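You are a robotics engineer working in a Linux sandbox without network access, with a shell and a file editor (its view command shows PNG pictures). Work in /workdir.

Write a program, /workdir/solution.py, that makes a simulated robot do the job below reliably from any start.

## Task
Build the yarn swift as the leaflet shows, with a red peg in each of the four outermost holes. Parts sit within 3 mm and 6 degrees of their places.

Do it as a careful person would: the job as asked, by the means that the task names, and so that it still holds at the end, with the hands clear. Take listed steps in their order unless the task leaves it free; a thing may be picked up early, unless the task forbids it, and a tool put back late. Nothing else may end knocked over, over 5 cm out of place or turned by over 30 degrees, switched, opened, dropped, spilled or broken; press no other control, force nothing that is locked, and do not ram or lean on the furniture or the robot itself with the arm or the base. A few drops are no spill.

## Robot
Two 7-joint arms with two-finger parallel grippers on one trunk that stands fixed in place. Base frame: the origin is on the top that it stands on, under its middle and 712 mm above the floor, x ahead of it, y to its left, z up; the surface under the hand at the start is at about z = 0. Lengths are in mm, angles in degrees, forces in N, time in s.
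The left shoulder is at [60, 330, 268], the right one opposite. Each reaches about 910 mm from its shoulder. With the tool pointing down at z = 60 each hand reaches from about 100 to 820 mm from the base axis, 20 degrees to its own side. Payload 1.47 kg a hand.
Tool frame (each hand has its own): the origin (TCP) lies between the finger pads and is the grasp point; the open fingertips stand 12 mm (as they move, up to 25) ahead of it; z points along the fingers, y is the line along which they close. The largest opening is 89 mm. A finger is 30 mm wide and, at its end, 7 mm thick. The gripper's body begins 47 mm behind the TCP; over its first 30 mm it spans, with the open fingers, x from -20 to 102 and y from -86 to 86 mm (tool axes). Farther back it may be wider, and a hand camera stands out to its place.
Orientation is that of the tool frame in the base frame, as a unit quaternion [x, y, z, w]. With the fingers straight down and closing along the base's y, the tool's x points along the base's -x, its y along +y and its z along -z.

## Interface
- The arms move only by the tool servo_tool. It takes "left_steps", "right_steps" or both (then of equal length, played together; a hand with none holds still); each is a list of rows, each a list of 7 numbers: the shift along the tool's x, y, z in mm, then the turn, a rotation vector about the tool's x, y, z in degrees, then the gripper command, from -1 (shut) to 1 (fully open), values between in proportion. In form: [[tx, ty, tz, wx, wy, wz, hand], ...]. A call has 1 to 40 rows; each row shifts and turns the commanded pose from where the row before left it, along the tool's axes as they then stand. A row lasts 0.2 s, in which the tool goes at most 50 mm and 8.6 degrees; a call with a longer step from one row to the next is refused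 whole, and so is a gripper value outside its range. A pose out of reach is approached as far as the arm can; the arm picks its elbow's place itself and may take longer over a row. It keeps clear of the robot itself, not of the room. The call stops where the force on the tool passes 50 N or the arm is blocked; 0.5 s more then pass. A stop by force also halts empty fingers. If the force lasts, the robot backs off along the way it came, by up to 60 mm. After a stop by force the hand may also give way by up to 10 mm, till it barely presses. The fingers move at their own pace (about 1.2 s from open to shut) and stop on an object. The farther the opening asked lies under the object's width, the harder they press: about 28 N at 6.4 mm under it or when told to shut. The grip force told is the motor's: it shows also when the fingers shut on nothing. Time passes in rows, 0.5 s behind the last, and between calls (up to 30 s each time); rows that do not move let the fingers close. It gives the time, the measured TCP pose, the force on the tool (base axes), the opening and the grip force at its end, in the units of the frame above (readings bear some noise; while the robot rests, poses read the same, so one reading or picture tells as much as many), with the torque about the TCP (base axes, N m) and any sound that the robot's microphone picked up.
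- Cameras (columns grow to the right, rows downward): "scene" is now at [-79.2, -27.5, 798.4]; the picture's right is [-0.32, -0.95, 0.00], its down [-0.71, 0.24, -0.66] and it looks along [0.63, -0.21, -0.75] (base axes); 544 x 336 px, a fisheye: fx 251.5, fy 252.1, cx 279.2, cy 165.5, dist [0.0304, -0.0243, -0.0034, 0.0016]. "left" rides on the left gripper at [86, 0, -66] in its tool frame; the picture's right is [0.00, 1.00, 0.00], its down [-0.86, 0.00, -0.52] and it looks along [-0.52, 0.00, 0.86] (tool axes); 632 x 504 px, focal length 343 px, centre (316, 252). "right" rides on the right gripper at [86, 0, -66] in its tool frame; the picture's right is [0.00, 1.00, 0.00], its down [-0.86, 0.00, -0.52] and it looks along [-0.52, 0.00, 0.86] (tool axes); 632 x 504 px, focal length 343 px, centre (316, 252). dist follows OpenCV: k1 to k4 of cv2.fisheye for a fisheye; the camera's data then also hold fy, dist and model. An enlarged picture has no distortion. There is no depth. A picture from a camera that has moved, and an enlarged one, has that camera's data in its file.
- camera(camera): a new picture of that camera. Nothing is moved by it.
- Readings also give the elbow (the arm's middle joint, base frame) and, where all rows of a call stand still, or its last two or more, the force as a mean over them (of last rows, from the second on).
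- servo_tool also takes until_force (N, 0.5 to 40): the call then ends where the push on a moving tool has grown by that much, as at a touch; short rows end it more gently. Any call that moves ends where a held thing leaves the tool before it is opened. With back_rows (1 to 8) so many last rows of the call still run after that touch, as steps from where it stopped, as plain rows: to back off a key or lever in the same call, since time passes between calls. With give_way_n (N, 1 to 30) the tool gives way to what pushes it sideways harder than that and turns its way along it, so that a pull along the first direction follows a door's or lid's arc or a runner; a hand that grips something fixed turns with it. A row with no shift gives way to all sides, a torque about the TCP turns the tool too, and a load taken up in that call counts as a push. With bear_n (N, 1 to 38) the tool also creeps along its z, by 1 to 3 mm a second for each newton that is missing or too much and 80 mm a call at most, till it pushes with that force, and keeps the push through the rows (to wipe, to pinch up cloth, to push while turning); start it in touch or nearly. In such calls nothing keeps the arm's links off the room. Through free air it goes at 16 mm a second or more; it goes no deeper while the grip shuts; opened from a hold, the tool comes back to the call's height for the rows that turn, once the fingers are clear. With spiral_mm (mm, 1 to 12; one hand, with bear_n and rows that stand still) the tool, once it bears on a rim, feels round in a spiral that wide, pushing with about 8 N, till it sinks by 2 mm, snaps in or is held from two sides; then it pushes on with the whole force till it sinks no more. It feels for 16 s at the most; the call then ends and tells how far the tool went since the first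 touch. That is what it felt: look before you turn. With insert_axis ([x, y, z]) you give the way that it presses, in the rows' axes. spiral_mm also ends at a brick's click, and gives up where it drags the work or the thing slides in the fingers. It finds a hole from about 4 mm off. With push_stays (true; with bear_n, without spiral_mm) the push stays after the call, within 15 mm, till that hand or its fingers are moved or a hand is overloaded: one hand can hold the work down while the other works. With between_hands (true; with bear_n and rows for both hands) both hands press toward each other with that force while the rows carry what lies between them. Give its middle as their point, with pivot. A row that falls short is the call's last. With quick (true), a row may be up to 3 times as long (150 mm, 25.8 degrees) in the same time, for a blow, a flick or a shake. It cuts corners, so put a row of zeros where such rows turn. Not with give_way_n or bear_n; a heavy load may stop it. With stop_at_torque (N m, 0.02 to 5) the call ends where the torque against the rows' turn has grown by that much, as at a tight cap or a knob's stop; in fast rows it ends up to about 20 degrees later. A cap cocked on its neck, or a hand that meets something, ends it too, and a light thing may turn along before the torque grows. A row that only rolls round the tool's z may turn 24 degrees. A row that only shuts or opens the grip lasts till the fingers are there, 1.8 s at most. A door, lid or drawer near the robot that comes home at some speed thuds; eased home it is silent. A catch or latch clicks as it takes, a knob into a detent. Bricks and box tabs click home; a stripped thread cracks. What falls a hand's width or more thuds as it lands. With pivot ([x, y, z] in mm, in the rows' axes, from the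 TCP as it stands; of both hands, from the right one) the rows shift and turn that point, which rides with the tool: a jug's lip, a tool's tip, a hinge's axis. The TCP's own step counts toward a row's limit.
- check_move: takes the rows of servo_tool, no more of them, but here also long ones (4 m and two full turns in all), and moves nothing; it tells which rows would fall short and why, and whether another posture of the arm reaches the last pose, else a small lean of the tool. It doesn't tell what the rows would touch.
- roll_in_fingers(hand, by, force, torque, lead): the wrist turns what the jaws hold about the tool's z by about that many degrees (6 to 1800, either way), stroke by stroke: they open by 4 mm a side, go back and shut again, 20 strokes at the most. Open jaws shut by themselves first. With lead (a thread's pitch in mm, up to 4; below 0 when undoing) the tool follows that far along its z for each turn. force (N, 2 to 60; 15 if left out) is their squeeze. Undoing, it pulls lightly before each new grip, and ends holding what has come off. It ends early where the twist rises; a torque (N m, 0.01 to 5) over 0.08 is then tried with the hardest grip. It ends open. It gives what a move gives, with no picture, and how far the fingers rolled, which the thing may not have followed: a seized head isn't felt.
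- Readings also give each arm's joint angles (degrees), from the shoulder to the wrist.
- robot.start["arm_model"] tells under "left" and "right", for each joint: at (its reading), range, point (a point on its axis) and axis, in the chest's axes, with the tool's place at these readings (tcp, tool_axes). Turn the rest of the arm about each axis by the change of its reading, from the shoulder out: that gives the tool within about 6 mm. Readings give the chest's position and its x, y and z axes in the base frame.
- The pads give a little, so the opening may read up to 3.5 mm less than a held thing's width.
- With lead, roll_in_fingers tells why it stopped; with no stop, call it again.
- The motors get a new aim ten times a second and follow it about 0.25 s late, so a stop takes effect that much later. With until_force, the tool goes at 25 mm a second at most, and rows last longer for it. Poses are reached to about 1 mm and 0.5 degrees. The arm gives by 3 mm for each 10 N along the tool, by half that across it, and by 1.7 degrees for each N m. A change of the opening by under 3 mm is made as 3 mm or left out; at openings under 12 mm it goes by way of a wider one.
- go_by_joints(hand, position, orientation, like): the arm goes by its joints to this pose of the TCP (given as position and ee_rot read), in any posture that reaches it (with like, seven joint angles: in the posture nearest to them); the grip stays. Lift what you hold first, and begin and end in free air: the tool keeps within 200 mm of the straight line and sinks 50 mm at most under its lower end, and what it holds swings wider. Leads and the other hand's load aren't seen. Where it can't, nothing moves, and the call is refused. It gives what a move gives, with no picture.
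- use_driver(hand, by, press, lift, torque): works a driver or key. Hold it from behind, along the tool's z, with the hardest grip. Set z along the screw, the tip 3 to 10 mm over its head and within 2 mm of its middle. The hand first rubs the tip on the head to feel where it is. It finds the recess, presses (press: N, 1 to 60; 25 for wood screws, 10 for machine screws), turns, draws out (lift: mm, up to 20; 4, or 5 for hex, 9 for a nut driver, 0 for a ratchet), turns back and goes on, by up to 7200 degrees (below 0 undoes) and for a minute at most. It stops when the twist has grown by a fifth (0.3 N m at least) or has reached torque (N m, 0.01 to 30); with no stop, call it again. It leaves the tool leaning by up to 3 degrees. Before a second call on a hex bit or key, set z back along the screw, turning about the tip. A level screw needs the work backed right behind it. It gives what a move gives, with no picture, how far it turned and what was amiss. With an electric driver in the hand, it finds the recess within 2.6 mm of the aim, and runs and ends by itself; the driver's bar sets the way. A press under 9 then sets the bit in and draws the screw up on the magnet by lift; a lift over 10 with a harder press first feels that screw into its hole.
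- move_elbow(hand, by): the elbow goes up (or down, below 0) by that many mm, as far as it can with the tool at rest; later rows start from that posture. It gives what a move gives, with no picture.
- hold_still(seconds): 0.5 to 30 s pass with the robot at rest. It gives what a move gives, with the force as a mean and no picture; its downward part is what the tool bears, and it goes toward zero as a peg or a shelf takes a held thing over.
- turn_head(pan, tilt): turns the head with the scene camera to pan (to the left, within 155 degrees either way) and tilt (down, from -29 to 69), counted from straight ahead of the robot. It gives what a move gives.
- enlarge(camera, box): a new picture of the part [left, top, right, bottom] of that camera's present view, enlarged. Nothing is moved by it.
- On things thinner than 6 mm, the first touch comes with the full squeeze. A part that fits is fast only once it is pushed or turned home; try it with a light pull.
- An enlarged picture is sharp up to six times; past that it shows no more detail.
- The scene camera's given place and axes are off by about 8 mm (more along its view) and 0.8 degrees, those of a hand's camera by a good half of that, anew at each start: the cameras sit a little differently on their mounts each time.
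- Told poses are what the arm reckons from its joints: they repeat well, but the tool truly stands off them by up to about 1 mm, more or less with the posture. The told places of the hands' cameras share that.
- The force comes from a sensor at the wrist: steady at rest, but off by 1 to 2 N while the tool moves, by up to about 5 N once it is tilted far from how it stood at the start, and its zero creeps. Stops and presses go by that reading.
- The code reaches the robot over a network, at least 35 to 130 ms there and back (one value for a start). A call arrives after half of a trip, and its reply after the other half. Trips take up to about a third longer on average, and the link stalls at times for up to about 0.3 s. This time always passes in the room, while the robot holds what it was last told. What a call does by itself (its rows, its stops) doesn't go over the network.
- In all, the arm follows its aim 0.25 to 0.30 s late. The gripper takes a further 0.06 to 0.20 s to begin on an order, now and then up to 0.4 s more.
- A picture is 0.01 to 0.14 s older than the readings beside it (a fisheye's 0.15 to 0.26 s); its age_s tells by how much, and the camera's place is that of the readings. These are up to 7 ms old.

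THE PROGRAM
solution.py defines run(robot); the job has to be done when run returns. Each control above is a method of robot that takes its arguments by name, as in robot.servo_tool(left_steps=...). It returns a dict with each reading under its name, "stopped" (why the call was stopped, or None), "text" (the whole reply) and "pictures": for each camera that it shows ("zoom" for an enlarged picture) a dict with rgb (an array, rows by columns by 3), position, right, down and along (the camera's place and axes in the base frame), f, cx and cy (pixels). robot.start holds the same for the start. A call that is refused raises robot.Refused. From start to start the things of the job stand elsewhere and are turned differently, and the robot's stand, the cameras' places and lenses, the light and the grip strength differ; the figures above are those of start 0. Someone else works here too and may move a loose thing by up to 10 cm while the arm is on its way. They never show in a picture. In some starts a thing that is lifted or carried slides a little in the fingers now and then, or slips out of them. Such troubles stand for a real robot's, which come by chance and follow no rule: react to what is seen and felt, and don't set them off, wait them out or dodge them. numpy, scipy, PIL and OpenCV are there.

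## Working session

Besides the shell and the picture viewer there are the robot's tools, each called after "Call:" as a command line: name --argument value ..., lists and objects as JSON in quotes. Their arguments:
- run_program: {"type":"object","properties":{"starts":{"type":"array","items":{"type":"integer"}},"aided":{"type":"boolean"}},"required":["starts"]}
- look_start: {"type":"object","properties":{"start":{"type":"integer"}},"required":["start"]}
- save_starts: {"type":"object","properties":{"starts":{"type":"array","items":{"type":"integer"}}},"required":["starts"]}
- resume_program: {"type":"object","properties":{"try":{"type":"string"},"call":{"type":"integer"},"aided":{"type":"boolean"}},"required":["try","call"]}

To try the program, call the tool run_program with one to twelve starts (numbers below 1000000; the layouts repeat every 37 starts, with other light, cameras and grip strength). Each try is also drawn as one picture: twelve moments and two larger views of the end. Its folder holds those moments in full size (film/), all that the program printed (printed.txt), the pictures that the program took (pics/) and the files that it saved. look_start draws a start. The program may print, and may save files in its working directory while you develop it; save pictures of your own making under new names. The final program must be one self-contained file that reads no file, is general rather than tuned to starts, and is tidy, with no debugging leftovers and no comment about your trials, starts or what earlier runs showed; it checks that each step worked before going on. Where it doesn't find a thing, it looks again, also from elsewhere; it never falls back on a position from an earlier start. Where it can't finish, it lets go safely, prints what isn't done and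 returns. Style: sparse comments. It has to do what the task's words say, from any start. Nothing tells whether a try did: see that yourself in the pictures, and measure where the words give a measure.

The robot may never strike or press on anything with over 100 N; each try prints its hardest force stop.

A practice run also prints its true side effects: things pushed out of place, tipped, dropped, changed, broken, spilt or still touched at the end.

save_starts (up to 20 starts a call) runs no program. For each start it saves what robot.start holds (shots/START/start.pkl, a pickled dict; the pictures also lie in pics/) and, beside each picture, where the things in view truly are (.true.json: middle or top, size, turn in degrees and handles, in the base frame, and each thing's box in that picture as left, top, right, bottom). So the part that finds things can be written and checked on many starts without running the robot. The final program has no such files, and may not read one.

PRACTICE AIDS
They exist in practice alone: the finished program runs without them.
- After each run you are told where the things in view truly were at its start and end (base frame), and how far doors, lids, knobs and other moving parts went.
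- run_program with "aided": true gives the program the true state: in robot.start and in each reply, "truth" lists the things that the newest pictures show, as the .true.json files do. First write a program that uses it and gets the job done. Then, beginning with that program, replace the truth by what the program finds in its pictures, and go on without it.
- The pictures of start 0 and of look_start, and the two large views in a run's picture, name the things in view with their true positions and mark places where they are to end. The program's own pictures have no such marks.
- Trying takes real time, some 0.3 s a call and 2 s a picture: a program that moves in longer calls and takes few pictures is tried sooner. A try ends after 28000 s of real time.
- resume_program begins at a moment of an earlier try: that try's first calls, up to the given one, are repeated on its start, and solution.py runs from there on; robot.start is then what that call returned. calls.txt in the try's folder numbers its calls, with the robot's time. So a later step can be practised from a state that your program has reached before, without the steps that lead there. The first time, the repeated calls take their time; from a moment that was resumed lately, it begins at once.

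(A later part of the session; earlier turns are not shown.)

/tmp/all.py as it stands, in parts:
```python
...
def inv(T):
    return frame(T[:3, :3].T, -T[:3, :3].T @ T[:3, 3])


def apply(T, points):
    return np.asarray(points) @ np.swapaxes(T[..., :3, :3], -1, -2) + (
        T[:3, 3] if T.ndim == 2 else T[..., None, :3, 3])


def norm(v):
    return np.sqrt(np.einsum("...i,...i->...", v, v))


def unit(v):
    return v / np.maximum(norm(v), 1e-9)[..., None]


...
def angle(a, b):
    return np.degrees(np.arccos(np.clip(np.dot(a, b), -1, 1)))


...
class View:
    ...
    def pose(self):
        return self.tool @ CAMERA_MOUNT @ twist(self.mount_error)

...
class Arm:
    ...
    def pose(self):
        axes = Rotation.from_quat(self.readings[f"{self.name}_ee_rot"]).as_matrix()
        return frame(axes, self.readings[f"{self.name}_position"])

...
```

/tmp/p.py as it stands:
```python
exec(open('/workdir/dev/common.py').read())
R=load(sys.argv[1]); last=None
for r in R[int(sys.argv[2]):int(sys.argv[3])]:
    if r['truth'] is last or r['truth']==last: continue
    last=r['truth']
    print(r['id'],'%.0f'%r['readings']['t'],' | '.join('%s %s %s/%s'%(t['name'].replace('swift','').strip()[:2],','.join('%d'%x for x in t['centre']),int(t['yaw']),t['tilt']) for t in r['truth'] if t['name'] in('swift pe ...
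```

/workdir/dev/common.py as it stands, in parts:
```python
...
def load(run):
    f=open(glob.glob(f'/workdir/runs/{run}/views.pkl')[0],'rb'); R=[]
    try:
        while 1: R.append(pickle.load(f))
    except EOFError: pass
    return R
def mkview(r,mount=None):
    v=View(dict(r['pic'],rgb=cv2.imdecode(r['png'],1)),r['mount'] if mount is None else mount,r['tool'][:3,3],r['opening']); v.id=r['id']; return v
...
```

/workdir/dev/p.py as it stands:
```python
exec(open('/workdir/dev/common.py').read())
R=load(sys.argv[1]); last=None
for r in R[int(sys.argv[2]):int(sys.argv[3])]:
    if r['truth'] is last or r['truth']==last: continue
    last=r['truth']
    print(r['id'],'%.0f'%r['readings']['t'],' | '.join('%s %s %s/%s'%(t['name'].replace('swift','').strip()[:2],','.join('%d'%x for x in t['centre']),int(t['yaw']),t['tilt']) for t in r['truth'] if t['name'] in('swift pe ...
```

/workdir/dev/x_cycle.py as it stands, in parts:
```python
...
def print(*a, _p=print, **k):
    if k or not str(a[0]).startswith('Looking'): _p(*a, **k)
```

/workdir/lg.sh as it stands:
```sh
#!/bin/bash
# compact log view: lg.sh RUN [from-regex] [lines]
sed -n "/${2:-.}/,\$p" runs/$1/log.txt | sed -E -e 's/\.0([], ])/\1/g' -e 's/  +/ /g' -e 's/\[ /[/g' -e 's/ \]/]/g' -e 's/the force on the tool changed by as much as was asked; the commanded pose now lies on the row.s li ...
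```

```bash
cd /workdir && cat dev/x_k.py dev/x_cycle.py dev/mkstate.py
```

```text
def run(robot):
    j = restore(robot); arm = j.arm; part = j.held
    seat = min(j.holes, key=lambda h: norm(h.pose[:3, 3] - part.centre))
    seat = seat.turned(turn(z=heading((inv(seat.pose) @ part.pose)[:, 0])))
    robot.turn_head(pan=-30, tilt=58)
    def state():
        T = robot.camera(camera='scene')['truth']
        return ' | '.join('%s %s %s/%s' % (t['name'].replace('swift', '').strip()[:2], ','.join('%d' % x for x in t['centre']), int(t['yaw']), t['tilt']) for t in T if t['name'] in ('swift peg', 'plain swift arm', 'swift bottom foot') and t['centre'][1] > -500), sum(t['name'] == 'swift peg' and t['centre'][2] > 90 for t in T)
    j.align(seat); start = arm.pose; rng = np.random.default_rng(0); R = seat.base.pose[:3, :3]; n0 = state()[1]
    for k in range(40):
        off = R @ (rng.uniform(-0.8, 0.8), rng.uniform(-0.6, 0.6), 0)
        path = [shift(*off + R[:, 0] * 1.6 * (-1) ** i - (3 + d) * UP) @ start for i, d in enumerate(np.arange(0, 6, 0.4))]
        path = [shift(*off) @ start] + path + [shift(*off - 9.5 * UP) @ start, shift(*off - 18.7 * UP) @ start]
        for way in (path, path[::-1]):
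            arm.readings.pop('heard', None)
            t = arm.move(way, stride=1.5, touch=5)
            s, n = state()
            note(k, t, s)
            if n < n0:
                print('kick', k, way is path, s); return
    print('no kick')

# practice only: takes seated pegs out and puts them in again
_build = Job.build
def _cycle_build(self):
    _build(self)
    note('BUILT', [(p.name, truth(p, p.pose)) for p in self.parts[4:]])
    rng = np.random.default_rng(1)
    for k in range(10):
        hole = self.holes[k % 4]
        peg = next((p for p in self.parts if hole.holds(p)), None)
        note('CYCLE', k)
        try:
            if peg is None: raise Trouble('no peg')
            self.transfer(peg, [hole])
            note('CYCLED', hole.holds(peg), untwist(inv(hole.base.pose @ hole.offset) @ peg.pose))
        except Trouble as t:
            note('TROUBLE', t); self.free_hand(); self.take_stock(self.survey())
        if self.open_seats():
            self.setbacks = 0; _build(self)
        if _S['t'] > 1000: break
    self.take_stock(self.survey())
Job.build = _cycle_build
def print(*a, _p=print, **k):
    if k or not str(a[0]).startswith('Looking'): _p(*a, **k)
# mkstate.py RUN view_id -> dev/state.py : python text that restores the job's beliefs as recorded at that view
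exec(open('/workdir/dev/common.py').read())
r=load(sys.argv[1])[int(sys.argv[2])]
L=lambda a: None if a is None else np.asarray(a).tolist()
st=dict(arm=r['arm'],mount=L(r['mount']),board=L(r['board']),tint=L(r['tint']),parts=[L(p) for _,p in r['parts']],held=r['held'],in_hand=L(r['in_hand']))
open('/workdir/dev/state.py','w').write('''

_ST = %r
def restore(robot):
    j = Job(robot); rd = dict(robot.start); s = _ST
    j.arm = Arm(robot, s['arm'], rd); j.idle = Arm(robot, 'left' if s['arm'] == 'right' else 'right', rd)
    j.arm.mount_error[:] = s['mount']; j.board = np.array(s['board']); j.tint = np.array(s['tint']); j.furnish(); j.list_parts()
    j.parked = j.idle.pose
    for p, P in zip(j.parts, s['parts']): p.pose = None if P is None else np.array(P)
    j.arm.grip_command = j.arm.opening / 44.5 - 1
    if s['held'] is not None:
        j.held = j.parts[s['held']]; j.in_hand = np.array(s['in_hand']); j.width = j.arm.opening; j.arm.grip_command = -1.0
    return j
''' % st)
```

```bash
cd /workdir
cat > dev/rel2.py <<'EOF'
# per peg insertion: hole height over level by fit / by gap, at hover, at depth 6, at release (with the peg's own height)
exec(open('/workdir/dev/common.py').read())
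for run in sys.argv[1:]:
    R=load(run); cur=[]; hov=None
    for i in range(1,len(R)-1):
        a,b=R[i],R[i+1]
        if a['held'] is None or a['held']<6 or a['pic']['f']<400: continue
        P=[p for _,p in b['parts']]; peg=P[a['held']]
        if peg is None or P[4] is None or P[5] is None: continue
        j,s=min(((j,s) for j in (4,5) for s in (-1,1)),key=lambda js:norm(apply(P[js[0]],(165*js[1],0,40))-peg[:3,3]))
        hole=apply(P[j],(165*s,0,9)); v=mkview(a); lev=P[j][2,3]+40
        e,h=apply(inv(peg),[v.pose[:3,3],hole]); d=h-e; p=e-d*(e[:2]@d[:2])/(d[:2]@d[:2]); g=-31-p[2]
        if norm(h[:2])>4: continue
        if peg[2,3]>114: hov=hole[2]+31-lev; cur=[]; continue
        cur.append('z%.1f f%.1f g%.1f'%(peg[2,3]-lev,hole[2]+31-lev,peg[2,3]-g-lev))
        if b['held'] is None:
            c=[t for t in b['truth'] if t['name']=='swift peg']
            t=min(c,key=lambda t:norm(peg[:3,3]-t['centre']))['centre'][2] if c else 0
            print(run[9:],'pt'[j-4]+'-+'[int(hole[0]>285)],'h%.1f'%hov,' | '.join(cur[:1]+cur[-1:]),'>',t); cur=[]
EOF
timeout 570 python dev/rel2.py $(cd runs; ls -d 034_*)
```

```text
18 t+ h-0.1 z9.0 f1.6 g2.8 | z1.0 f0.3 g1.4 > 103.0
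18 t- h-2.2 z7.3 f-2.7 g-1.7 | z-2.9 f-4.2 g-3.4 > 16.0
18 t+ h1.4 z10.6 f1.4 g2.5 | z-1.4 f-2.8 g-1.2 > 103.0
18 t- h-1.6 z7.3 f-1.4 g-0.8 | z-2.1 f-2.7 g-2.0 > 99.0
18 p+ h0.2 z9.4 f-0.1 g-0.1 | z-3.4 f-4.8 g-4.5 > 20.0
18 t+ h-0.5 z8.8 f-0.4 g1.3 | z-0.2 f-1.4 g-0.6 > 101.0
18 t- h-0.5 z9.1 f-2.3 g-2.3 | z-4.1 f-4.0 g-2.4 > 16.0
18 t+ h-0.6 z8.3 f1.3 g2.9 | z0.1 f-1.3 g-0.7 > 103.0
19 t+ h0.6 z9.6 f0.3 g1.3 | z0.0 f-0.1 g-0.7 > 101.0
19 t- h-0.6 z8.3 f-0.1 g-0.1 | z-0.4 f-0.6 g-0.3 > 101.0
19 p+ h-0.2 z9.4 f-0.1 g0.0 | z-1.2 f-2.0 g-1.9 > 101.0
19 t+ h1.0 z9.6 f0.6 g2.0 | z0.4 f0.3 g0.8 > 101.0
19 t- h-2.8 z7.0 f-1.8 g-2.8 | z-4.0 f-4.2 g-4.3 > 13.0
19 t- h-0.4 z9.4 f0.4 g1.3 | z-0.4 f-1.7 g-1.0 > 102.0
20 t+ h-0.1 z8.7 f-0.6 g0.4 | z-0.5 f-1.4 g-1.0 > 101.0
20 t- h-1.8 z7.7 f-1.4 g0.3 | z-2.1 f-3.5 g-2.0 > 101.0
20 p+ h-0.2 z9.0 f0.5 g2.2 | z-0.0 f-0.7 g-0.3 > 101.0
20 p- h-1.1 z8.4 f-1.5 g-0.8 | z-3.0 f-3.3 g-3.3 > 17.0
20 t- h-0.2 z9.4 f-0.1 g1.2 | z-1.2 f-2.1 g-1.1 > 101.0
20 t+ h0.6 z9.5 f0.4 g1.9 | z0.8 f-0.5 g0.3 > 101.0
21 t+ h-0.8 z8.4 f-0.8 g0.1 | z-1.4 f-2.6 g-1.6 > 101.0
21 t- h0.4 z9.0 f0.5 g0.8 | z0.1 f-0.4 g0.2 > 101.0
21 p- h-0.8 z8.0 f-0.8 g-0.3 | z-1.3 f-2.1 g-1.4 > 101.0
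21 p+ h-0.2 z7.6 f-0.3 g0.4 | z-0.7 f-1.4 g-0.6 > 101.0
23 t+ h0.0 z9.0 f-0.1 g1.1 | z-0.1 f-0.9 g-0.7 > 101.0
23 t- h0.1 z8.9 f-2.6 g-0.5 | z-3.2 f-5.1 g-4.1 > 99.0
23 p+ h-0.5 z7.9 f-0.4 g1.1 | z0.0 f-1.9 g-0.5 > 101.0
23 p- h-0.4 z8.4 f-0.3 g-0.0 | z-1.6 f-2.1 g-1.2 > 101.0
24 t+ h-0.1 z8.8 f0.0 g1.8 | z0.6 f0.2 g1.0 > 101.0
24 t- h-0.5 z7.9 f-0.6 g-0.1 | z-1.7 f-2.3 g-1.4 > 101.0
24 p+ h0.3 z9.6 f0.4 g2.0 | z1.0 f0.2 g1.0 > 101.0
24 p- h-0.9 z7.2 f-1.1 g-0.3 | z-1.3 f-2.3 g-1.4 > 101.0
24 t+ h-1.3 z7.5 f-1.5 g-0.8 | z-2.0 f-2.6 g-1.7 > 101.0
25 t+ h0.0 z9.4 f0.3 g0.5 | z-3.3 f-4.3 g-4.0 > 100.0
25 t- h0.7 z10.1 f1.0 g1.7 | z0.2 f-0.5 g0.6 > 101.0
25 p+ h-1.4 z7.3 f-1.0 g-0.8 | z-2.5 f-3.9 g-3.0 > 15.0
27 t+ h-1.2 z8.0 f-1.2 g-1.6 | z-3.1 f-3.2 g-3.4 > 99.0
27 t- h2.1 z11.2 f1.9 g1.8 | z0.9 f0.2 g0.1 > 103.0
27 p- h-0.8 z8.6 f-0.9 g-0.3 | z-1.8 f-2.6 g-1.5 > 101.0
27 p+ h0.1 z9.4 f0.1 g1.3 | z-0.7 f-1.7 g-0.9 > 101.0
29 t+ h-0.7 z8.1 f-0.8 g-0.1 | z-0.9 f-1.6 g-1.1 > 101.0
29 t- h0.1 z8.9 f0.1 g0.9 | z-0.8 f-1.3 g-0.6 > 101.0
29 p- h-1.0 z8.5 f-1.0 g-0.5 | z-1.9 f-2.4 g-2.1 > 101.0
29 p+ h-0.4 z9.2 f-0.1 g0.9 | z-0.3 f-0.7 g-0.2 > 101.0
31 t+ h0.1 z8.4 f-0.4 g0.4 | z-1.4 f-2.3 g-1.0 > 101.0
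31 t- h-1.1 z8.2 f0.2 g0.4 | z-1.2 f-1.4 g-1.5 > 101.0
31 p+ h0.1 z8.9 f0.6 g1.7 | z-0.2 f-0.6 g-0.9 > 101.0
31 p- h-1.1 z7.9 f-1.0 g-0.2 | z-1.2 f-1.2 g-0.8 > 101.0
32 t+ h-0.5 z8.3 f-0.9 g0.4 | z-1.3 f-2.8 g-0.9 > 101.0
32 t- h-0.1 z9.0 f0.1 g0.7 | z-1.2 f-1.9 g-0.6 > 11.0
32 t+ h-1.3 z6.9 f-1.1 g0.2 | z-1.4 f-2.6 g-1.7 > 101.0
32 t- h0.9 z10.1 f0.8 g2.0 | z0.7 f-0.1 g1.1 > 101.0
32 p+ h-0.0 z8.6 f-0.4 g0.1 | z-1.1 f-2.0 g-1.8 > 101.0
```

```bash
cd /workdir && cat > dev/rel3.py <<'EOF'
exec(open('/workdir/dev/common.py').read())
import pickle
rows=[]
for run in sys.argv[1:]:
    R=load(run); cur=[]; hov=[]
    for i in range(1,len(R)-1):
        a,b=R[i],R[i+1]
        if a['held'] is None: hov=[]; cur=[]
        if a['held'] is None or a['held']<6 or a['pic']['f']<400: continue
        P=[p for _,p in b['parts']]; peg=P[a['held']]
        if peg is None or P[4] is None or P[5] is None: continue
        j,s=min(((j,s) for j in (4,5) for s in (-1,1)),key=lambda js:norm(apply(P[js[0]],(165*js[1],0,40))-peg[:3,3]))
        hole=apply(P[j],(165*s,0,9)); v=mkview(a); lev=P[j][2,3]+40
        e,h=apply(inv(peg),[v.pose[:3,3],hole]); d=h-e; p=e-d*(e[:2]@d[:2])/(d[:2]@d[:2]); g=-31-p[2]
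        if norm(h[:2])>4: continue
        if peg[2,3]>113: hov.append((peg[2,3],hole[2]+31)); cur=[]; continue
        def tz(r):
            c=[t for t in r['truth'] if t['name']=='swift peg']
            return min(c,key=lambda t:norm(peg[:3,3]-t['centre']))['centre'][2] if c else 0
        cur.append(dict(z=peg[2,3],f=hole[2]+31,g=peg[2,3]-g,lev=lev,t=tz(a),view=angle(unit(e-h),Z),id=i))
        if b['held'] is None:
            rows.append(dict(run=run,bar=j,side=hole[0]>285,hov=hov,cur=cur,after=tz(b)))
pickle.dump(rows,open('/tmp/rows.pkl','wb'))
EOF
timeout 570 python dev/rel3.py $(cd runs; ls -d 034_* 030_*) && cat > /tmp/a.py <<'EOF'
import pickle,numpy as np
rows=pickle.load(open('/tmp/rows.pkl','rb'))
R=[r for r in rows if (r['bar']==4 or r['after']==101) and r['hov']]
print(len(R))
d=np.array([r['cur'][-1]['t']-101 for r in R]); z=np.array([r['cur'][-1]['z'] for r in R])
def rep(n,E,m=None):
    e=(E-d); e=e[np.isfinite(e)]
    print(n,len(e),'mean %.2f sd %.2f net %.2f'%(e.mean(),e.std(),np.sqrt(max(0,e.var()-1/12))),np.round(np.sort(e-e.mean())[[0,1,2,-3,-2,-1]],1))
E1=z-101; rep('abs',E1)
E2=z-np.array([r['hov'][-1][1] for r in R]); rep('hover',E2)
E2m=z-np.array([np.mean([h[1] for h in r['hov']]) for r in R]); rep('hover mean',E2m)
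E3=z-np.array([r['cur'][0]['g'] if r['cur'][0]['z']>105 else np.nan for r in R]); rep('g6',E3)
E4=z-np.array([r['cur'][0]['f'] if r['cur'][0]['z']>105 else np.nan for r in R]); rep('f6',E4)
E5=z-np.array([r['cur'][-1]['lev'] for r in R]); rep('lev',E5)
rep('abs+hover',(E1+E2)/2); rep('abs+hover+g6',(E1+E2+E3)/3); rep('hover+g6',(E2+E3)/2); rep('4',(E1+E2+E3+E4)/4)
fz=np.array([r['cur'][-1]['z']-r['cur'][-1]['f'] for r in R if r['run'][:3]=='034']); gz=np.array([r['cur'][-1]['z']-r['cur'][-1]['g'] for r in R if r['run'][:3]=='034'])
print('resting gap by fit %.2f+-%.2f by ray %.2f+-%.2f mean %.2f'%(fz.mean(),fz.std(),gz.mean(),gz.std(),((fz+gz)/2).std()))
for side in (0,1):
  for bar in (4,5):
    m=np.array([r['side']==side and r['bar']==bar for r in R]); print(side,bar,m.sum(),'abs %.2f %.2f'%((E1-d)[m].mean(),(E1-d)[m].std()),'hov %.2f %.2f'%((E2-d)[m].mean(),(E2-d)[m].std()), np.round(np.mean([r['cur'][-1]['view'] for r,k in zip(R,m) if k])))
EOF
python /tmp/a.py
```

```text
75
abs 75 mean -0.28 sd 0.43 net 0.32 [-0.9 -0.9 -0.8  0.9  0.9  0.9]
hover 75 mean 0.65 sd 0.54 net 0.46 [-1.2 -1.1 -0.9  1.4  1.4  2. ]
hover mean 75 mean 0.68 sd 0.54 net 0.45 [-1.  -1.  -1.   1.3  1.3  2.4]
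g6 75 mean -0.18 sd 0.63 net 0.57 [-1.5 -1.2 -1.2  1.   1.2  1.6]
f6 75 mean 0.57 sd 0.51 net 0.42 [-1.  -0.9 -0.8  1.   1.1  2.1]
lev 75 mean 0.16 sd 0.66 net 0.59 [-1.2 -1.1 -1.1  1.   1.5  1.7]
abs+hover 75 mean 0.18 sd 0.40 net 0.28 [-0.7 -0.7 -0.6  0.7  0.7  1.4]
abs+hover+g6 75 mean 0.06 sd 0.42 net 0.30 [-1.  -0.8 -0.7  0.7  0.7  1.5]
hover+g6 75 mean 0.23 sd 0.51 net 0.42 [-1.2 -1.1 -1.   0.9  1.1  1.8]
4 75 mean 0.19 sd 0.42 net 0.31 [-0.9 -0.9 -0.7  0.7  0.7  1.6]
resting gap by fit 0.77+-0.42 by ray 0.10+-0.41 mean 0.33
0 4 18 abs -0.39 0.41 hov 0.51 0.31 41.0
0 5 15 abs -0.36 0.41 hov 0.72 0.73 43.0
1 4 23 abs -0.28 0.34 hov 0.72 0.47 34.0
1 5 19 abs -0.13 0.50 hov 0.64 0.59 34.0
```

```bash
cd /workdir
W=150 ./lg.sh 034_start19 "===== peg" 400 | grep -vE "swift (bottom|plain arm [2-9])" | awk '/===== peg/{n++} n==4' | head -32; echo; W=150 ./lg.sh 034_start24 "===== peg" 500 | grep -vE "swift (bottom|plain arm [3-9])" | awk '/===== peg/{n++} n==4' | tail -n +14 | head -32
```

```text
[301 411] ===== peg
[302 411] plan peg 1.9 0 24 [0.1 -0. 45.] [-49.6 439.9 86.3 4.6 -1.4 15.1] [42.6 142.8 134.3 2.9 -0.8 15.] z 206
[307 416] locate peg [141 142] 1 0.95 [-0. -0.1 0.2 0.2 -0.1 -0.] T [345 -665 53] -90.0/0 e[-0. -0.3 0.5]
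[310 419] locate peg [141 142 143 144] 1 0.96 [-0.1 0.1 -0.3 -0.1 -0.1 -0.] T [345 -665 53] -90.0/0 e[-0.1 -0.1 0.2]
[312 423] shut 21.2 22 [0.1 0. -0.9 0.1 -0.3 -0.]
[315 425] locate peg [145 146] 1 0.93 [-0.5 0.1 -0.3 -0.4 -0.2 -0.2] T [345 -665 98] -90.0/0 e[0. 0.2 0.1]
[319 433] locate peg [147 148] 1 0.92 [-0.1 -0.1 0. 0.4 -0.2 -0.] T [164 -234 147] 1.0/1 e[-0.6 -0.2 0.1]
[319 433] swift teal arm 3 0.83 [0.4 -0.7 0.3 0.4 0.1 -0.3] T [284 -350 61] 46.0/0 e[0.2 -0.1 -0.4]
[319 433] align [2.3 -0.7 -27.5] 0.5
[322 436] locate peg [149 150] 1 0.90 [-0.2 -0.1 -0.1 0.2 -0. 0.] T [166 -234 120] 0.0/1 e[-0.3 -0.8 -0.6]
[322 436] swift teal arm 3 0.78 [-0.2 -0.3 0. 0.1 -0. 0.1] T [284 -350 61] 46.0/0 e[-0.2 -0.2 -0.4]
[322 436] align [-0.3 0.3 0.2] 0.3
[327 455] locate peg [151 152] 1 0.94 [-0. -0. -0. 0.2 -0.2 -0.] T [166 -234 110] 0.0/1 e[-0.4 -0.3 -0.4]
[327 455] swift teal arm 3 0.89 [-0.2 -0.2 -0.1 -0. -0. 0.1] T [284 -350 61] 46.0/0 e[-0. -0.7 -0.7]
[327 455] gap 8.9 miss 0.5 off 0.5 T [166 -234 110] 0.0/1 e[-0.4 -0.3 -0.4]
[330 458] locate peg [153 154] 1 0.91 [-0.3 -0.3 0.2 -1.4 1.5 0.] T [166 -234 100] 0.0/1 e[-0.6 -0.7 -0.1]
[330 458] swift teal arm 3 0.85 [-0.2 -0.2 -0.1 0.3 0.3 -0.] T [284 -350 61] 46.0/0 e[-0.3 -0.9 -0.4]
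[330 458] gap 1.6 miss 0.4 off 1.2 T [166 -234 100] 0.0/1 e[-0.6 -0.7 -0.1]
[333 460] locate peg [155 156] 1 0.93 [-0.1 -0.1 0.1 -0.3 0.3 0.] T [167 -234 98] 0.0/1 e[-1.4 -0.6 -0.1]
[333 460] swift teal arm 3 0.88 [-0.2 -0.1 -0.1 0. 0. 0.1] T [284 -350 61] 46.0/1 e[-0.5 -1.1 -0.4]
[333 460] gap 2 miss 0.1 off 1.4 T [167 -234 98] 0.0/1 e[-1.4 -0.6 -0.1]
[334 464] .servo_tool None thud [166.6 -233.6 156.9] [-0.2 0.6 -0.6] 21.2
[336 464] locate peg [157 158] 1 0.89 [0.5 0.4 -1. 1.6 -1.8 -0.] T [167 -234 125] 1.0/0 e[-1.2 -0.5 -1.4]
[336 464] swift teal arm 3 0.12 [-0. 0. 0. -1.4 1.3 -0.4] T [285 -351 61] 53.0/1 e[-2. 0.4 -0.1]
[336 464] TROUBLE the swift isn't as it was seen
[338 464] locate peg [159 160] 1 0.96 [0.4 0.4 0.9 0.1 -0.1 -0.] T [167 -234 125] 1.0/0 e[-0.7 -0.1 -0.5]
[342 472] locate peg [161 162] 1 0.94 [0.2 -0.3 0.1 0.1 0.3 -0.] T [257 -581 97] -89.0/0 e[-0.5 0.3 -0.]
[342 472] align [-1.3 0.1 -25.] 0.4
[345 475] locate peg [163 164] 1 0.93 [-0.2 0.1 -0.1 -0.4 -0.2 0.] T [256 -581 72] -90.0/0 e[-0.6 0.8 0.2]
[345 475] align [-0.4 -0.1 -0.2] 0.2
[346 478] .servo_tool r12 TOUCH [255.9 -580.9 85.1] [-0.2 0.4 0.4] 21.2
[348 478] locate peg [165 166] 1 0.96 [-0.1 0.1 0. 0.2 0.1 -0.] T [256 -581 53] -90.0/0 e[-0.8 0.6 -0.3]

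[323 469] align [-0.5 -1. -0.9] 0.5
[326 472] locate peg [151 152] 1 0.95 [0. -0. -0. 0. -0.1 -0.] T [168 -233 119] 0.0/1 e[-0.9 -1.1 -0.5]
[326 472] swift teal arm 3 0.91 [-0.3 -0.3 -0.1 0.1 -0. 0.1] T [285 -350 61] 44.0/0 e[-2.3 -1.7 -0.2]
[326 472] swift plain arm 2 0.98 [0.1 0.1 0.2 -0.1 0. 0.1] T [284 -350 61] -45.0/0 e[0. -0.7 -0.6]
[326 472] align [0.3 0. 0.] 0.5
[331 491] locate peg [153 154] 1 0.97 [0. -0. -0.1 0.1 -0.2 -0.] T [168 -233 109] 0.0/1 e[-1.3 -1. -1.]
[331 491] swift teal arm 3 0.91 [-0.5 -0.3 -0.1 0.2 -0.1 0.2] T [284 -350 61] 45.0/0 e[-1.5 -1.6 -0.]
[331 491] swift plain arm 2 0.97 [-0.2 -0.2 0.1 0.2 -0.1 -0.2] T [285 -350 61] -45.0/0 e[-0.9 -0.5 -0.1]
[331 491] gap 7.4 miss 0.4 off 1 T [168 -233 109] 0.0/1 e[-1.3 -1. -1.]
[334 494] locate peg [155 156] 1 0.99 [-0.1 -0.1 -0.1 -0.2 0.2 0.] T [168 -233 100] 0.0/1 e[-1. -0.9 -0.7]
[334 494] swift teal arm 3 0.90 [-0.2 -0.1 -0.2 0.2 0.3 -0.] T [284 -350 61] 45.0/0 e[-1.6 -1.5 -0.1]
[334 494] swift plain arm 2 1.00 [-0.1 -0.1 0.1 0.1 -0.2 -0.1] T [285 -350 61] -45.0/0 e[-0.9 -0.4 0.1]
[334 494] gap -0.3 miss 0.2 off 1.1 T [168 -233 100] 0.0/1 e[-1. -0.9 -0.7]
[334 494] lag plain arm 0.69
[334 494] lag teal arm 0.67
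[334 494] straighten [1. 1.1 0.] 0.00
[337 497] locate peg [157 158] 1 0.95 [0.2 0.2 0.3 0.1 -0. -0.] T [169 -232 100] 0.0/1 e[-0.9 -0.4 -0.2]
[337 497] swift teal arm 3 0.90 [-0.2 -0.2 -0.1 0.1 0.1 0.] T [284 -350 61] 45.0/0 e[-1.4 -1.1 -0.2]
[337 497] swift plain arm 2 0.99 [-0.1 -0.1 -0. 0. -0. -0.1] T [285 -350 61] -45.0/0 e[-0.6 0.1 0.1]
[337 497] lag plain arm 0.22
[337 497] lag teal arm 0.33
[337 497] straighten [0.2 -0.2 0.] 0.00
[341 501] swift teal arm 3 0.90 [-0.1 -0.2 -0.1 -0.1 -0.1 0.1] T [284 -350 61] 45.0/0 e[-1.5 -1.1 0.1]
[341 501] locate peg [159 160] 1 0.97 [-0.2 -0.3 -0.3 -0. -0.2 0.3] T [169 -232 101] -1.0/0 e[-1.2 -0.8 -0.8]
[357 520] board 0.84 [0. -0.5 0. 0. 0. -0.]
[357 520] locate bottom foot [161 162 163 164] 1 0.89 [0.3 -0.5 -0.6 -0. 0.2 0.1] 
[357 520] locate cross foot [161 162 163 164] 1 0.83 [-0.4 -0.2 -0.5 0. -0.2 0.1] T [285 -350 18] 180.0/0 e[-0.2 -0.1 0.5]
[357 520] locate spindle [161 162 163 164] 1 0.71 [0.1 1.1 -0.3 1. 0.1 -0.] T [285 -350 54] -147.0/0 e[0.2 1.3 1.]
[357 520] locate collar [161 162 163 164] 1 0.68 [-0.7 -1.1 -1.7 0.1 -0. -0.] T [285 -350 41] 98.0/0 e[-0.7 -0.6 0.4]
[357 520] locate plain arm [161 162 163 164] 1 0.92 [-0.6 0.3 -0.5 0.1 0.9 -0.5] T [285 -350 61] -45.0/0 e[-1. 0.2 0.]
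[357 520] locate teal arm [161 162 163 164] 1 0.93 [1.3 1.2 0.2 -0.4 0.7 -0.4] T [284 -350 61] 45.0/0 e[-0.1 -0.4 0.3]
[357 520] MISS peg [161 162 163 164] 1 0.15 [1.8 1. 1.5 1.5 0. 0.] T [169 -232 101] -1.0/0 e[231.5 -1.4 5.2]
```

```bash
cd /workdir && W=150 ./lg.sh 034_start24 "^.357 520. MISS" 500 | grep -vE "swift (bottom|plain arm [3-9])" | head -22; cat src/c_vision.py
```

```text
[357 520] MISS peg [161 162 163 164] 1 0.15 [1.8 1. 1.5 1.5 0. 0.] T [169 -232 101] -1.0/0 e[231.5 -1.4 5.2]
[357 520] locate peg [161 162 163 164] 1 0.96 [0.7 3.3 1.3 -0.2 0.8 -0.] T [168 -466 101] -116.0/0 e[-0.8 0.1 0.1]
[357 520] locate peg [161 162 163 164] 1 0.81 [-1.7 -0.7 -4. 0.3 0.2 0.] T [400 -467 101] -47.0/0 e[-0.2 -0. 0.1]
[357 520] locate peg [161 162 163 164] 1 0.96 [0.7 0.7 -0.3 -0.4 -0.4 -0.] T [169 -232 101] -1.0/0 e[-0.4 -0.5 -1.]
[357 520] MISS peg [161 162 163 164] 5 0.32 [-142.7 -427.7 -49.6 1.8 -2. 135.2] T [168 -466 101] -116.0/0 e[90.3 -195.9 -49.]
[357 520] find peg 16 0.89 T [169 -232 101] -1.0/0 e[228.6 51.2 -83.9]
[357 520] ===== peg
[361 520] no plan peg 18 20 4.0
[362 520] plan peg 19.8 0 7 [-7.5 13. 30.] [25.3 367.9 39.1 -121.9 -6.4 -13.7] [31.8 244.6 252.4 -6.8 5.8 -0.7] z 114
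[367 537] locate peg [165 166] 1 0.89 [-0.2 -0.1 -0.1 -1.5 0.2 0.2] T [398 -180 17] -6.0/89 e[-0.6 -0.9 0.1]
[370 540] locate peg [165 166 167 168] 1 0.90 [0.1 -0. -0. -0.1 0. -0.] T [398 -180 17] -6.0/89 e[-0.5 -0.9 0.]
[372 545] shut 14.8 15 [-0.3 -0.3 -0.6 -0.2 0.2 0.2]
[375 547] locate peg [169 170] 1 0.90 [0.4 0.7 -1.2 0.5 -0. 0.6] T [391 -167 47] -6.0/89 e[-0.5 -0.5 -0.9]
[379 554] locate peg [171 172] 1 0.91 [-0.1 0.1 -0. 0.1 0.1 -0.2] T [275 -196 260] 115.0/90 e[-1.3 -0.1 -0.4]
[389 578] plan peg 0.2 0 24 [0. 0. 30.] [31.4 280.7 291. -51.4 -0. 0.] [15.7 354.3 134.6 -45.9 -0. 0.] z 321
[394 583] locate peg [173 174] 1 0.87 [-0.2 0. 0. -0.1 0.2 0.] T [300 -184 258] 116.0/0 e[-0.6 0. 0.]
[397 586] locate peg [173 174 175 176] 1 0.89 [-0.2 0.2 -0.9 -0.1 -0.2 0.] T [300 -184 258] 116.0/0 e[-0.9 0.2 -0.9]
[399 591] shut 21.3 22 [-0.3 0.1 -0. 0.1 0.1 -0.]
[405 602] locate peg [177 178] 1 0.90 [-0.1 0.2 0. -0. -0.1 0.] T [300 -183 287] 116.0/0 e[-1.1 -0.3 -0.1]
[409 606] locate peg [179 180] 1 0.90 [0.1 -0.2 0. -0.1 0. -0.] T [402 -235 148] 106.0/0 e[-1. 0.1 -1.3]
[409 606] swift teal arm 2 0.96 [-0.1 -0.2 -0.1 -0.1 0.4 0.2] T [284 -350 61] 45.0/0 e[-0.8 -0.7 -0.2]
[409 606] align [-1.2 1. -28.8] 0.2

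# ---------------------------------------------------------------- measuring in pictures

RANDOM = np.random.default_rng(0)
CAMERA_MOUNT = shift(86.4, 0, -66) @ turn(y=-31.15) @ turn(z=90)


def finger_reach(opening):
    """How far the fingertips stand ahead of the TCP."""
    return np.sqrt(55.0 ** 2 - (opening / 2 - 9) ** 2) - 30


def finger_solids(opening):
    tip, y = finger_reach(opening), opening / 2
    solids = []
    for s in (-1, 1):
        solids += [box((-15, 15), (s * y, s * (y + 6.5)), (tip - 42, tip)),
                   box((-9, 9), (s * (y + 5), s * (y + 14)), (tip - 40, tip - 7)),
                   box((-14, 14), (s * (y + 1), s * (y + 19)), (-47, tip - 37))]
    return solids


def log_tones(rgb):
    """Per pixel log(R/G), log(B/G) and log(G)."""
    r, g, b = cv2.split(np.log(rgb + 8))
    return cv2.merge([r - g, b - g, g])


class View:
    """A hand camera's picture. All views share the array that holds the camera's mount error."""

    def __init__(self, picture, mount_error, tcp, opening):
        self.rgb = np.asarray(picture["rgb"], np.uint8)
        self.mount_error, self.opening = mount_error, opening
        axes = np.column_stack([picture[k] for k in ("right", "down", "along")])
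        self.tool = frame(Rotation.from_matrix(axes @ CAMERA_MOUNT[:3, :3].T).as_matrix(), tcp)
        self.f = picture["f"]
        self.centre = np.array([picture["cx"], picture["cy"]]) - 0.5
        self.size = np.array(self.rgb.shape[1::-1])

    @property
    def pose(self):
        return self.tool @ CAMERA_MOUNT @ twist(self.mount_error)

    @cached_property
    def smooth(self):
        return cv2.GaussianBlur(self.rgb.astype(np.float32), (0, 0), 0.7)

    @cached_property
    def tones(self):
        return log_tones(self.smooth)

    def project(self, points):
        q = apply(inv(self.pose), points)
        return q[..., :2] / np.maximum(q[..., 2:], 1.0) * self.f + self.centre

    def inside(self, pixels, border=3):
        return ((pixels > border) & (pixels < self.size - 1 - border)).all(-1)

    def sees(self, points, others=()):
        seen = self.inside(self.project(points))
        eye, tool = self.pose[:3, 3], self.tool
        for solid in finger_solids(self.opening):
            seen[seen] = ~solid.moved(tool).hides(points[seen], eye, 1.0)
        for solid in others:
            seen[seen] = ~solid.hides(points[seen], eye, -0.5)
        return seen

    def outline(self, shape, pose, others=()):
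        """A shape's visible edge points, their pixels, their normals, and which run lengthwise."""
        points, tangents = shape.outline(apply(inv(pose), self.pose[:3, 3]))
        seen = self.sees(apply(pose, points), others)
        points, tangents = points[seen], tangents[seen]
        pixels = self.project(apply(pose, points))
        along = unit(self.project(apply(pose, points + 0.1 * tangents)) - pixels)
        return points, pixels, along[:, ::-1] * (1, -1), np.abs(tangents @ shape.axis) > 0.99

    def scale(self, points):
        """Pixels per mm."""
        return self.f / norm(points - self.pose[:3, 3])

    def edges_across(self, pixels, normals, reach, bright=False):
        """The best edges within reach along each normal: their offsets and merits from 0 to 1."""
        if not len(pixels):
            return np.zeros((2, 0, 4))
        limit = min(np.ceil(reach.max()), 90) + 2.5
        steps = np.arange(-limit, limit + 0.1, 0.5)
        sideways = normals[:, ::-1] * (1, -1)
        lanes = np.array([
            cv2.remap(self.smooth, np.float32((pixels + side * sideways)[:, None]
                                              + steps[:, None] * normals[:, None]),
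                      None, cv2.INTER_CUBIC, borderMode=cv2.BORDER_REPLICATE)
            for side in (-1.5, 0, 1.5)])
        profile = lanes.mean(0)
        if bright:
            grey = profile.sum(2)
            strength = grey[:, 4:-4] - np.maximum(grey[:, :-8], grey[:, 8:]) * 0.6 \
                - np.minimum(grey[:, :-8], grey[:, 8:]) * 0.4
        else:
            strength = norm(profile[:, 5:-3] - profile[:, 3:-5])
        steps = steps[5:-5]
        a, b, c = strength[:, :-2], strength[:, 1:-1], strength[:, 2:]
        askew = norm(lanes[0] - lanes[2])[:, 5:-5]
        merit = b ** 2 / (b ** 2 + (0.7 * askew) ** 2 + 4 * np.abs(b) + 25)
        merit *= (b >= a) & (b > c) & (b > 2) & (np.abs(steps) <= reach[:, None])
        best = np.arange(len(pixels))[:, None], np.argsort(-merit, 1)[:, :4]
        a, b, c = a[best], b[best], c[best]
        fine = 0.25 * (a - c) / np.minimum(a - 2 * b + c, -1e-6)
        return steps[best[1]] + np.clip(fine, -0.5, 0.5), merit[best]


def adjust(layout, sigma, reaches):
    """The parameters x that bring most model edges onto edges in the pictures.

    layout(x) lists (view, shape, pose, solids that may hide it); sigma is the spread expected
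    of each parameter, 0 for a fixed one; each round looks for edges within its reach in mm.
    """
    free = np.flatnonzero(sigma)
    x, sigma = np.zeros(len(sigma)), np.array(sigma, float)[free]
    for reach in reaches:
        samples, edges = [], []
        for view, shape, pose, others in layout(x):
            points, pixels, normals, _ = view.outline(shape, pose, others)
            scale = view.scale(apply(pose, points))
            samples.append((points, normals))
            edges.append((*view.edges_across(pixels, normals, reach * scale + 2, shape.bright),
                          scale))
        offsets, merits, scale = map(np.concatenate, zip(*edges))

        def across(at):
            return np.concatenate([(view.project(apply(pose, points)) * normals).sum(1) for
                                   (view, _, pose, _), (points, normals) in zip(layout(at), samples)])

        J = (np.stack([across(x + 0.01 * np.eye(len(x))[i]) for i in free]) - across(x)).T / 0.01
        steps = RANDOM.normal(0, sigma * reach / reaches[0], (60 if reach > 1.5 else 1, len(free)))
        steps[0] = 0
        for blur in np.geomspace(reach / 3, max(0.1, reach / 20), 7):
            width = 0.5 + blur * scale
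            misses = (offsets - (steps @ J.T)[..., None]) / width[:, None]
            pull = merits * np.exp(-0.5 * np.minimum(misses ** 2, 30))
            targets = offsets[np.arange(len(J)), pull.argmax(-1)]
            weights = 0.3 * pull.max(-1) / width ** 2
            normal = (J.T * weights[:, None]) @ J + np.diag(sigma ** -2)
            wanted = (weights * targets) @ J - x[free] / sigma ** 2
            steps = np.linalg.solve(normal, wanted[..., None])[..., 0]
        x[free] += steps[np.argmax(pull.max(-1).sum(1) - 0.5 * norm((x[free] + steps) / sigma) ** 2)]
    layout(x)
    return x


def support(sights):
    """From 0 to 1: how far the pictures bear out the edges, both lengthwise and across."""
    hits, counts = np.zeros(2), np.zeros(2)
    for view, shape, pose, others in sights:
        points, pixels, normals, lengthwise = view.outline(shape, pose, others)
        slack = 1.1 + 0.25 * view.scale(apply(pose, points))
        merits = view.edges_across(pixels, normals, slack, shape.bright)[1][:, 0]
        hits += np.bincount(lengthwise, np.clip(merits * 4 - 0.7, 0, 1), 2)
        counts += np.bincount(lengthwise, minlength=2)
    overall = hits.sum() / (counts.sum() + 10)
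    return float(np.min((hits + 15 * overall) / (counts + 15)))


def fit(items, views, pivot, sigma, reaches=(6, 3, 1, 1)):
    """Moves items (shape, pose, solids that may hide it) as one. Returns support and motion."""
    def motion(x):
        return pivot @ twist(x) @ inv(pivot)

    def layout(x):
        return [(view, shape, motion(x) @ pose, others)
                for view in views for shape, pose, others in items]

    x = adjust(layout, sigma, reaches)
    return support(layout(x)), motion(x)
```

```bash
cd /workdir && python dev/p.py 034_start24 118 162 | cut -c1-210; grep -h thud runs/034_start*/log.txt | cut -c1-60 | head -0; for r in runs/034_start*; do echo $r $(grep thud $r/log.txt | awk '{print $1 $2}' | tr '\n' ' '); done
```

```text
118 382 sp 285,-350,54 -147/1 | pl 285,-351,61 -48/0 | te 285,-351,61 42/0 | pe 163,-462,100 -115/0
119 385 sp 285,-350,54 -147/0 | pl 285,-350,61 -46/0 | te 285,-350,61 45/1 | pe 169,-468,100 -115/0
121 389 sp 285,-350,54 -147/0 | pl 285,-350,61 -46/0 | te 285,-350,61 45/0 | pe 169,-468,101 -115/0
123 395 pl 285,-350,61 -46/0 | te 285,-350,61 45/0 | pe 398,-180,17 -6/89 | pe 255,-665,53 -90/0 | pe 169,-468,101 -115/0 | pe 345,-665,53 -90/0
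125 399 pl 285,-350,61 -46/0 | te 285,-350,61 45/0 | pe 255,-665,53 -90/0 | pe 169,-468,101 -115/0 | pe 345,-665,53 -90/0
127 406 pl 285,-350,61 -46/0 | te 285,-350,61 45/0 | pe 255,-665,98 -90/0 | pe 169,-468,101 -115/0 | pe 345,-665,53 -90/0
129 410 sp 285,-350,54 -147/0 | pl 285,-350,61 -46/0 | te 285,-350,61 45/0 | pe 398,-180,17 -6/89 | pe 400,-466,146 -46/0 | pe 345,-665,53 -90/0
131 414 pl 285,-350,61 -46/0 | te 285,-350,61 45/0 | pe 399,-469,119 -46/0 | pe 345,-665,53 -90/0
133 432 pl 285,-350,61 -46/0 | te 285,-350,61 44/0 | pe 400,-469,110 -46/0 | pe 345,-665,53 -90/0
135 435 pl 285,-350,61 -46/0 | te 285,-350,61 44/0 | pe 399,-469,101 -46/0
137 438 pl 285,-350,61 -45/0 | te 285,-350,61 44/0 | pe 400,-467,101 -46/0
139 442 pl 284,-350,61 -45/0 | te 285,-350,61 44/0 | pe 398,-180,17 -6/89 | pe 401,-467,101 -47/0 | pe 345,-665,53 -90/0
141 448 sp 285,-350,54 -147/0 | pl 284,-350,61 -45/0 | te 285,-350,61 44/0 | pe 401,-467,101 -47/0 | pe 166,-465,101 -117/0 | pe 345,-665,53 -90/0
143 451 pl 284,-350,61 -45/0 | te 285,-350,61 44/0 | pe 401,-467,101 -47/0 | pe 166,-465,101 -117/0 | pe 345,-665,53 -90/0
145 458 sp 285,-350,54 -147/0 | pl 284,-350,61 -45/0 | te 285,-350,61 44/0 | pe 401,-467,101 -47/0 | pe 166,-465,101 -117/0 | pe 345,-665,98 -90/0
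147 466 sp 285,-350,54 -147/0 | pl 284,-350,61 -45/0 | te 285,-350,61 44/0 | pe 166,-465,101 -117/0 | pe 168,-232,143 0/0
149 469 pl 284,-350,61 -45/0 | te 285,-350,61 44/0 | pe 166,-465,101 -117/0 | pe 169,-233,120 0/0
151 472 pl 284,-350,61 -45/0 | te 285,-350,61 44/0 | pe 166,-465,101 -117/0 | pe 168,-233,119 0/1
153 491 pl 285,-350,61 -45/0 | te 284,-350,61 45/0 | pe 168,-467,101 -116/0 | pe 168,-233,109 0/1
155 494 pl 285,-350,61 -45/0 | te 284,-350,61 45/0 | pe 168,-467,101 -116/0 | pe 168,-233,100 0/1
157 497 pl 285,-350,61 -45/0 | te 284,-350,61 45/0 | pe 168,-466,101 -116/0 | pe 169,-232,100 0/1
159 501 sp 285,-350,54 -147/0 | pl 285,-350,61 -45/0 | te 284,-350,61 45/0 | pe 168,-466,101 -116/0 | pe 169,-232,101 -1/0
161 511 sp 285,-350,54 -147/0 | pl 285,-350,61 -45/0 | te 284,-350,61 45/0 | pe 398,-180,17 -6/89 | pe 169,-232,101 -1/0
runs/034_start18
runs/034_start19 [334464] [644928] [645930]
runs/034_start20 [415582]
runs/034_start21
runs/034_start23
runs/034_start24
runs/034_start25 [319451] [320452]
runs/034_start27
runs/034_start29
runs/034_start30
runs/034_start31
runs/034_start32
```

```bash
cd /workdir && python dev/p.py 034_start24 99 120 | cut -c1-210; W=150 ./lg.sh 034_start24 "===== peg" 500 | grep -vE "swift (bottom|plain arm [3-9])" | awk '/===== peg/{n++} n==2' | grep -E "align|gap|straighten|teal"
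```

```text
99 321 sp 285,-350,54 -150/0 | pl 285,-350,61 -45/0 | te 285,-350,61 45/0 | pe 255,-665,53 -90/0 | pe 345,-580,98 -90/0 | pe 345,-665,53 -90/0
101 325 sp 285,-350,54 -150/0 | pl 285,-350,61 -45/0 | te 285,-350,61 45/0 | pe 167,-468,145 -105/0
103 328 sp 285,-350,54 -150/0 | pl 285,-350,61 -45/0 | te 285,-350,61 45/0 | pe 168,-467,119 -105/0
105 347 sp 285,-350,54 -147/1 | pl 285,-351,61 -47/0 | te 285,-351,61 43/0 | pe 166,-466,112 -113/5
107 350 sp 285,-350,54 -147/1 | pl 285,-351,61 -47/0 | te 285,-351,62 43/2 | pe 166,-465,100 -113/5
109 353 pl 285,-351,61 -47/0 | te 285,-351,62 43/3 | pe 166,-465,97 -113/5
111 357 sp 285,-350,54 -147/1 | pl 285,-351,61 -47/0 | te 285,-351,61 42/0 | pe 167,-465,127 -113/5
113 360 sp 285,-350,54 -147/1 | pl 285,-351,61 -47/0 | te 285,-351,61 42/0 | pe 163,-462,119 -115/0
115 379 sp 285,-350,54 -147/0 | pl 285,-351,61 -48/0 | te 285,-351,61 42/0 | pe 162,-462,109 -115/0
117 382 sp 285,-350,54 -147/1 | pl 285,-351,61 -48/0 | te 285,-351,61 42/0 | pe 163,-462,100 -115/0
119 385 sp 285,-350,54 -147/0 | pl 285,-350,61 -46/0 | te 285,-350,61 45/1 | pe 169,-468,100 -115/0
[229 325] swift teal arm 2 0.99 [0. 0. -0. 0.1 0.1 -0.] T [285 -350 61] 45.0/0 e[-0.2 1.5 -0.3]
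[229 325] align [0.6 1.5 -25.8] 0.7
[232 328] swift teal arm 2 0.98 [-0.1 0. 0. 0. 0. 0.1] T [285 -350 61] 45.0/0 e[-0.1 0.9 -0.3]
[232 328] align [0.5 0.3 0.5] 0.3
[237 347] swift teal arm 2 0.97 [-0.1 0.1 -0.1 -0.1 0. 0.1] T [285 -351 61] 43.0/0 e[-0.4 1.1 -0.2]
[237 347] gap 10.9 miss 0.4 off 0.7 T [166 -466 112] -113.0/5 e[-0.2 1.6 -0.6]
[240 350] swift teal arm 2 0.97 [-0.1 0.1 -0. -0. -0. 0.] T [285 -351 62] 43.0/2 e[-1. 1.5 -1.1]
[240 350] gap 2.4 miss 0 off 0.8 T [166 -465 100] -113.0/5 e[-0.8 1.1 -0.6]
[243 353] swift teal arm 2 0.99 [0. 0.1 0.1 0.3 0.2 -0.1] T [285 -351 62] 43.0/3 e[-0.9 1.8 -1.1]
[243 353] gap 2.3 miss 0.2 off 1.6 T [166 -465 97] -113.0/5 e[-0.7 0.8 -0.8]
[246 357] swift teal arm 2 0.97 [0.2 -0.2 0. -0.3 -0.3 -0.1] T [285 -351 61] 42.0/0 e[-0.9 1.6 -0.5]
[246 357] align [-0.8 -0.3 -7.5] 5.8
[249 360] swift teal arm 2 0.98 [0. -0.1 0.1 0. -0. -0.] T [285 -351 61] 42.0/0 e[-0.6 1.5 -0.5]
[249 360] align [0.1 0.2 -0.1] 0.4
[254 379] swift teal arm 2 0.97 [-0.1 0. 0. -0.1 -0. 0.1] T [285 -351 61] 42.0/0 e[-0.9 1.4 -0.5]
[254 379] gap 8 miss 0.6 off 0.7 T [162 -462 109] -115.0/0 e[-0.4 0.7 -0.7]
[257 382] swift teal arm 2 0.99 [0. 0. -0. -0.1 -0.1 0.] T [285 -351 61] 42.0/0 e[-0.9 1.5 -0.4]
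[257 382] gap -0.2 miss 0.1 off 0.5 T [163 -462 100] -115.0/0 e[-1.3 1.4 -0.7]
[257 382] straighten [6.5 -6.4 0.] 0.00
[260 385] swift teal arm 2 0.96 [-0.1 -0.1 0. -0.3 -0.1 0.1] T [285 -350 61] 45.0/1 e[-0.5 0.8 -0.3]
[260 385] straighten [-0.6 0.3 0.] 0.00
[264 389] swift teal arm 3 0.98 [0. -0. 0.1 -0.2 -0.2 0.] T [285 -350 61] 45.0/0 e[-0.5 0.9 -0.3]
```

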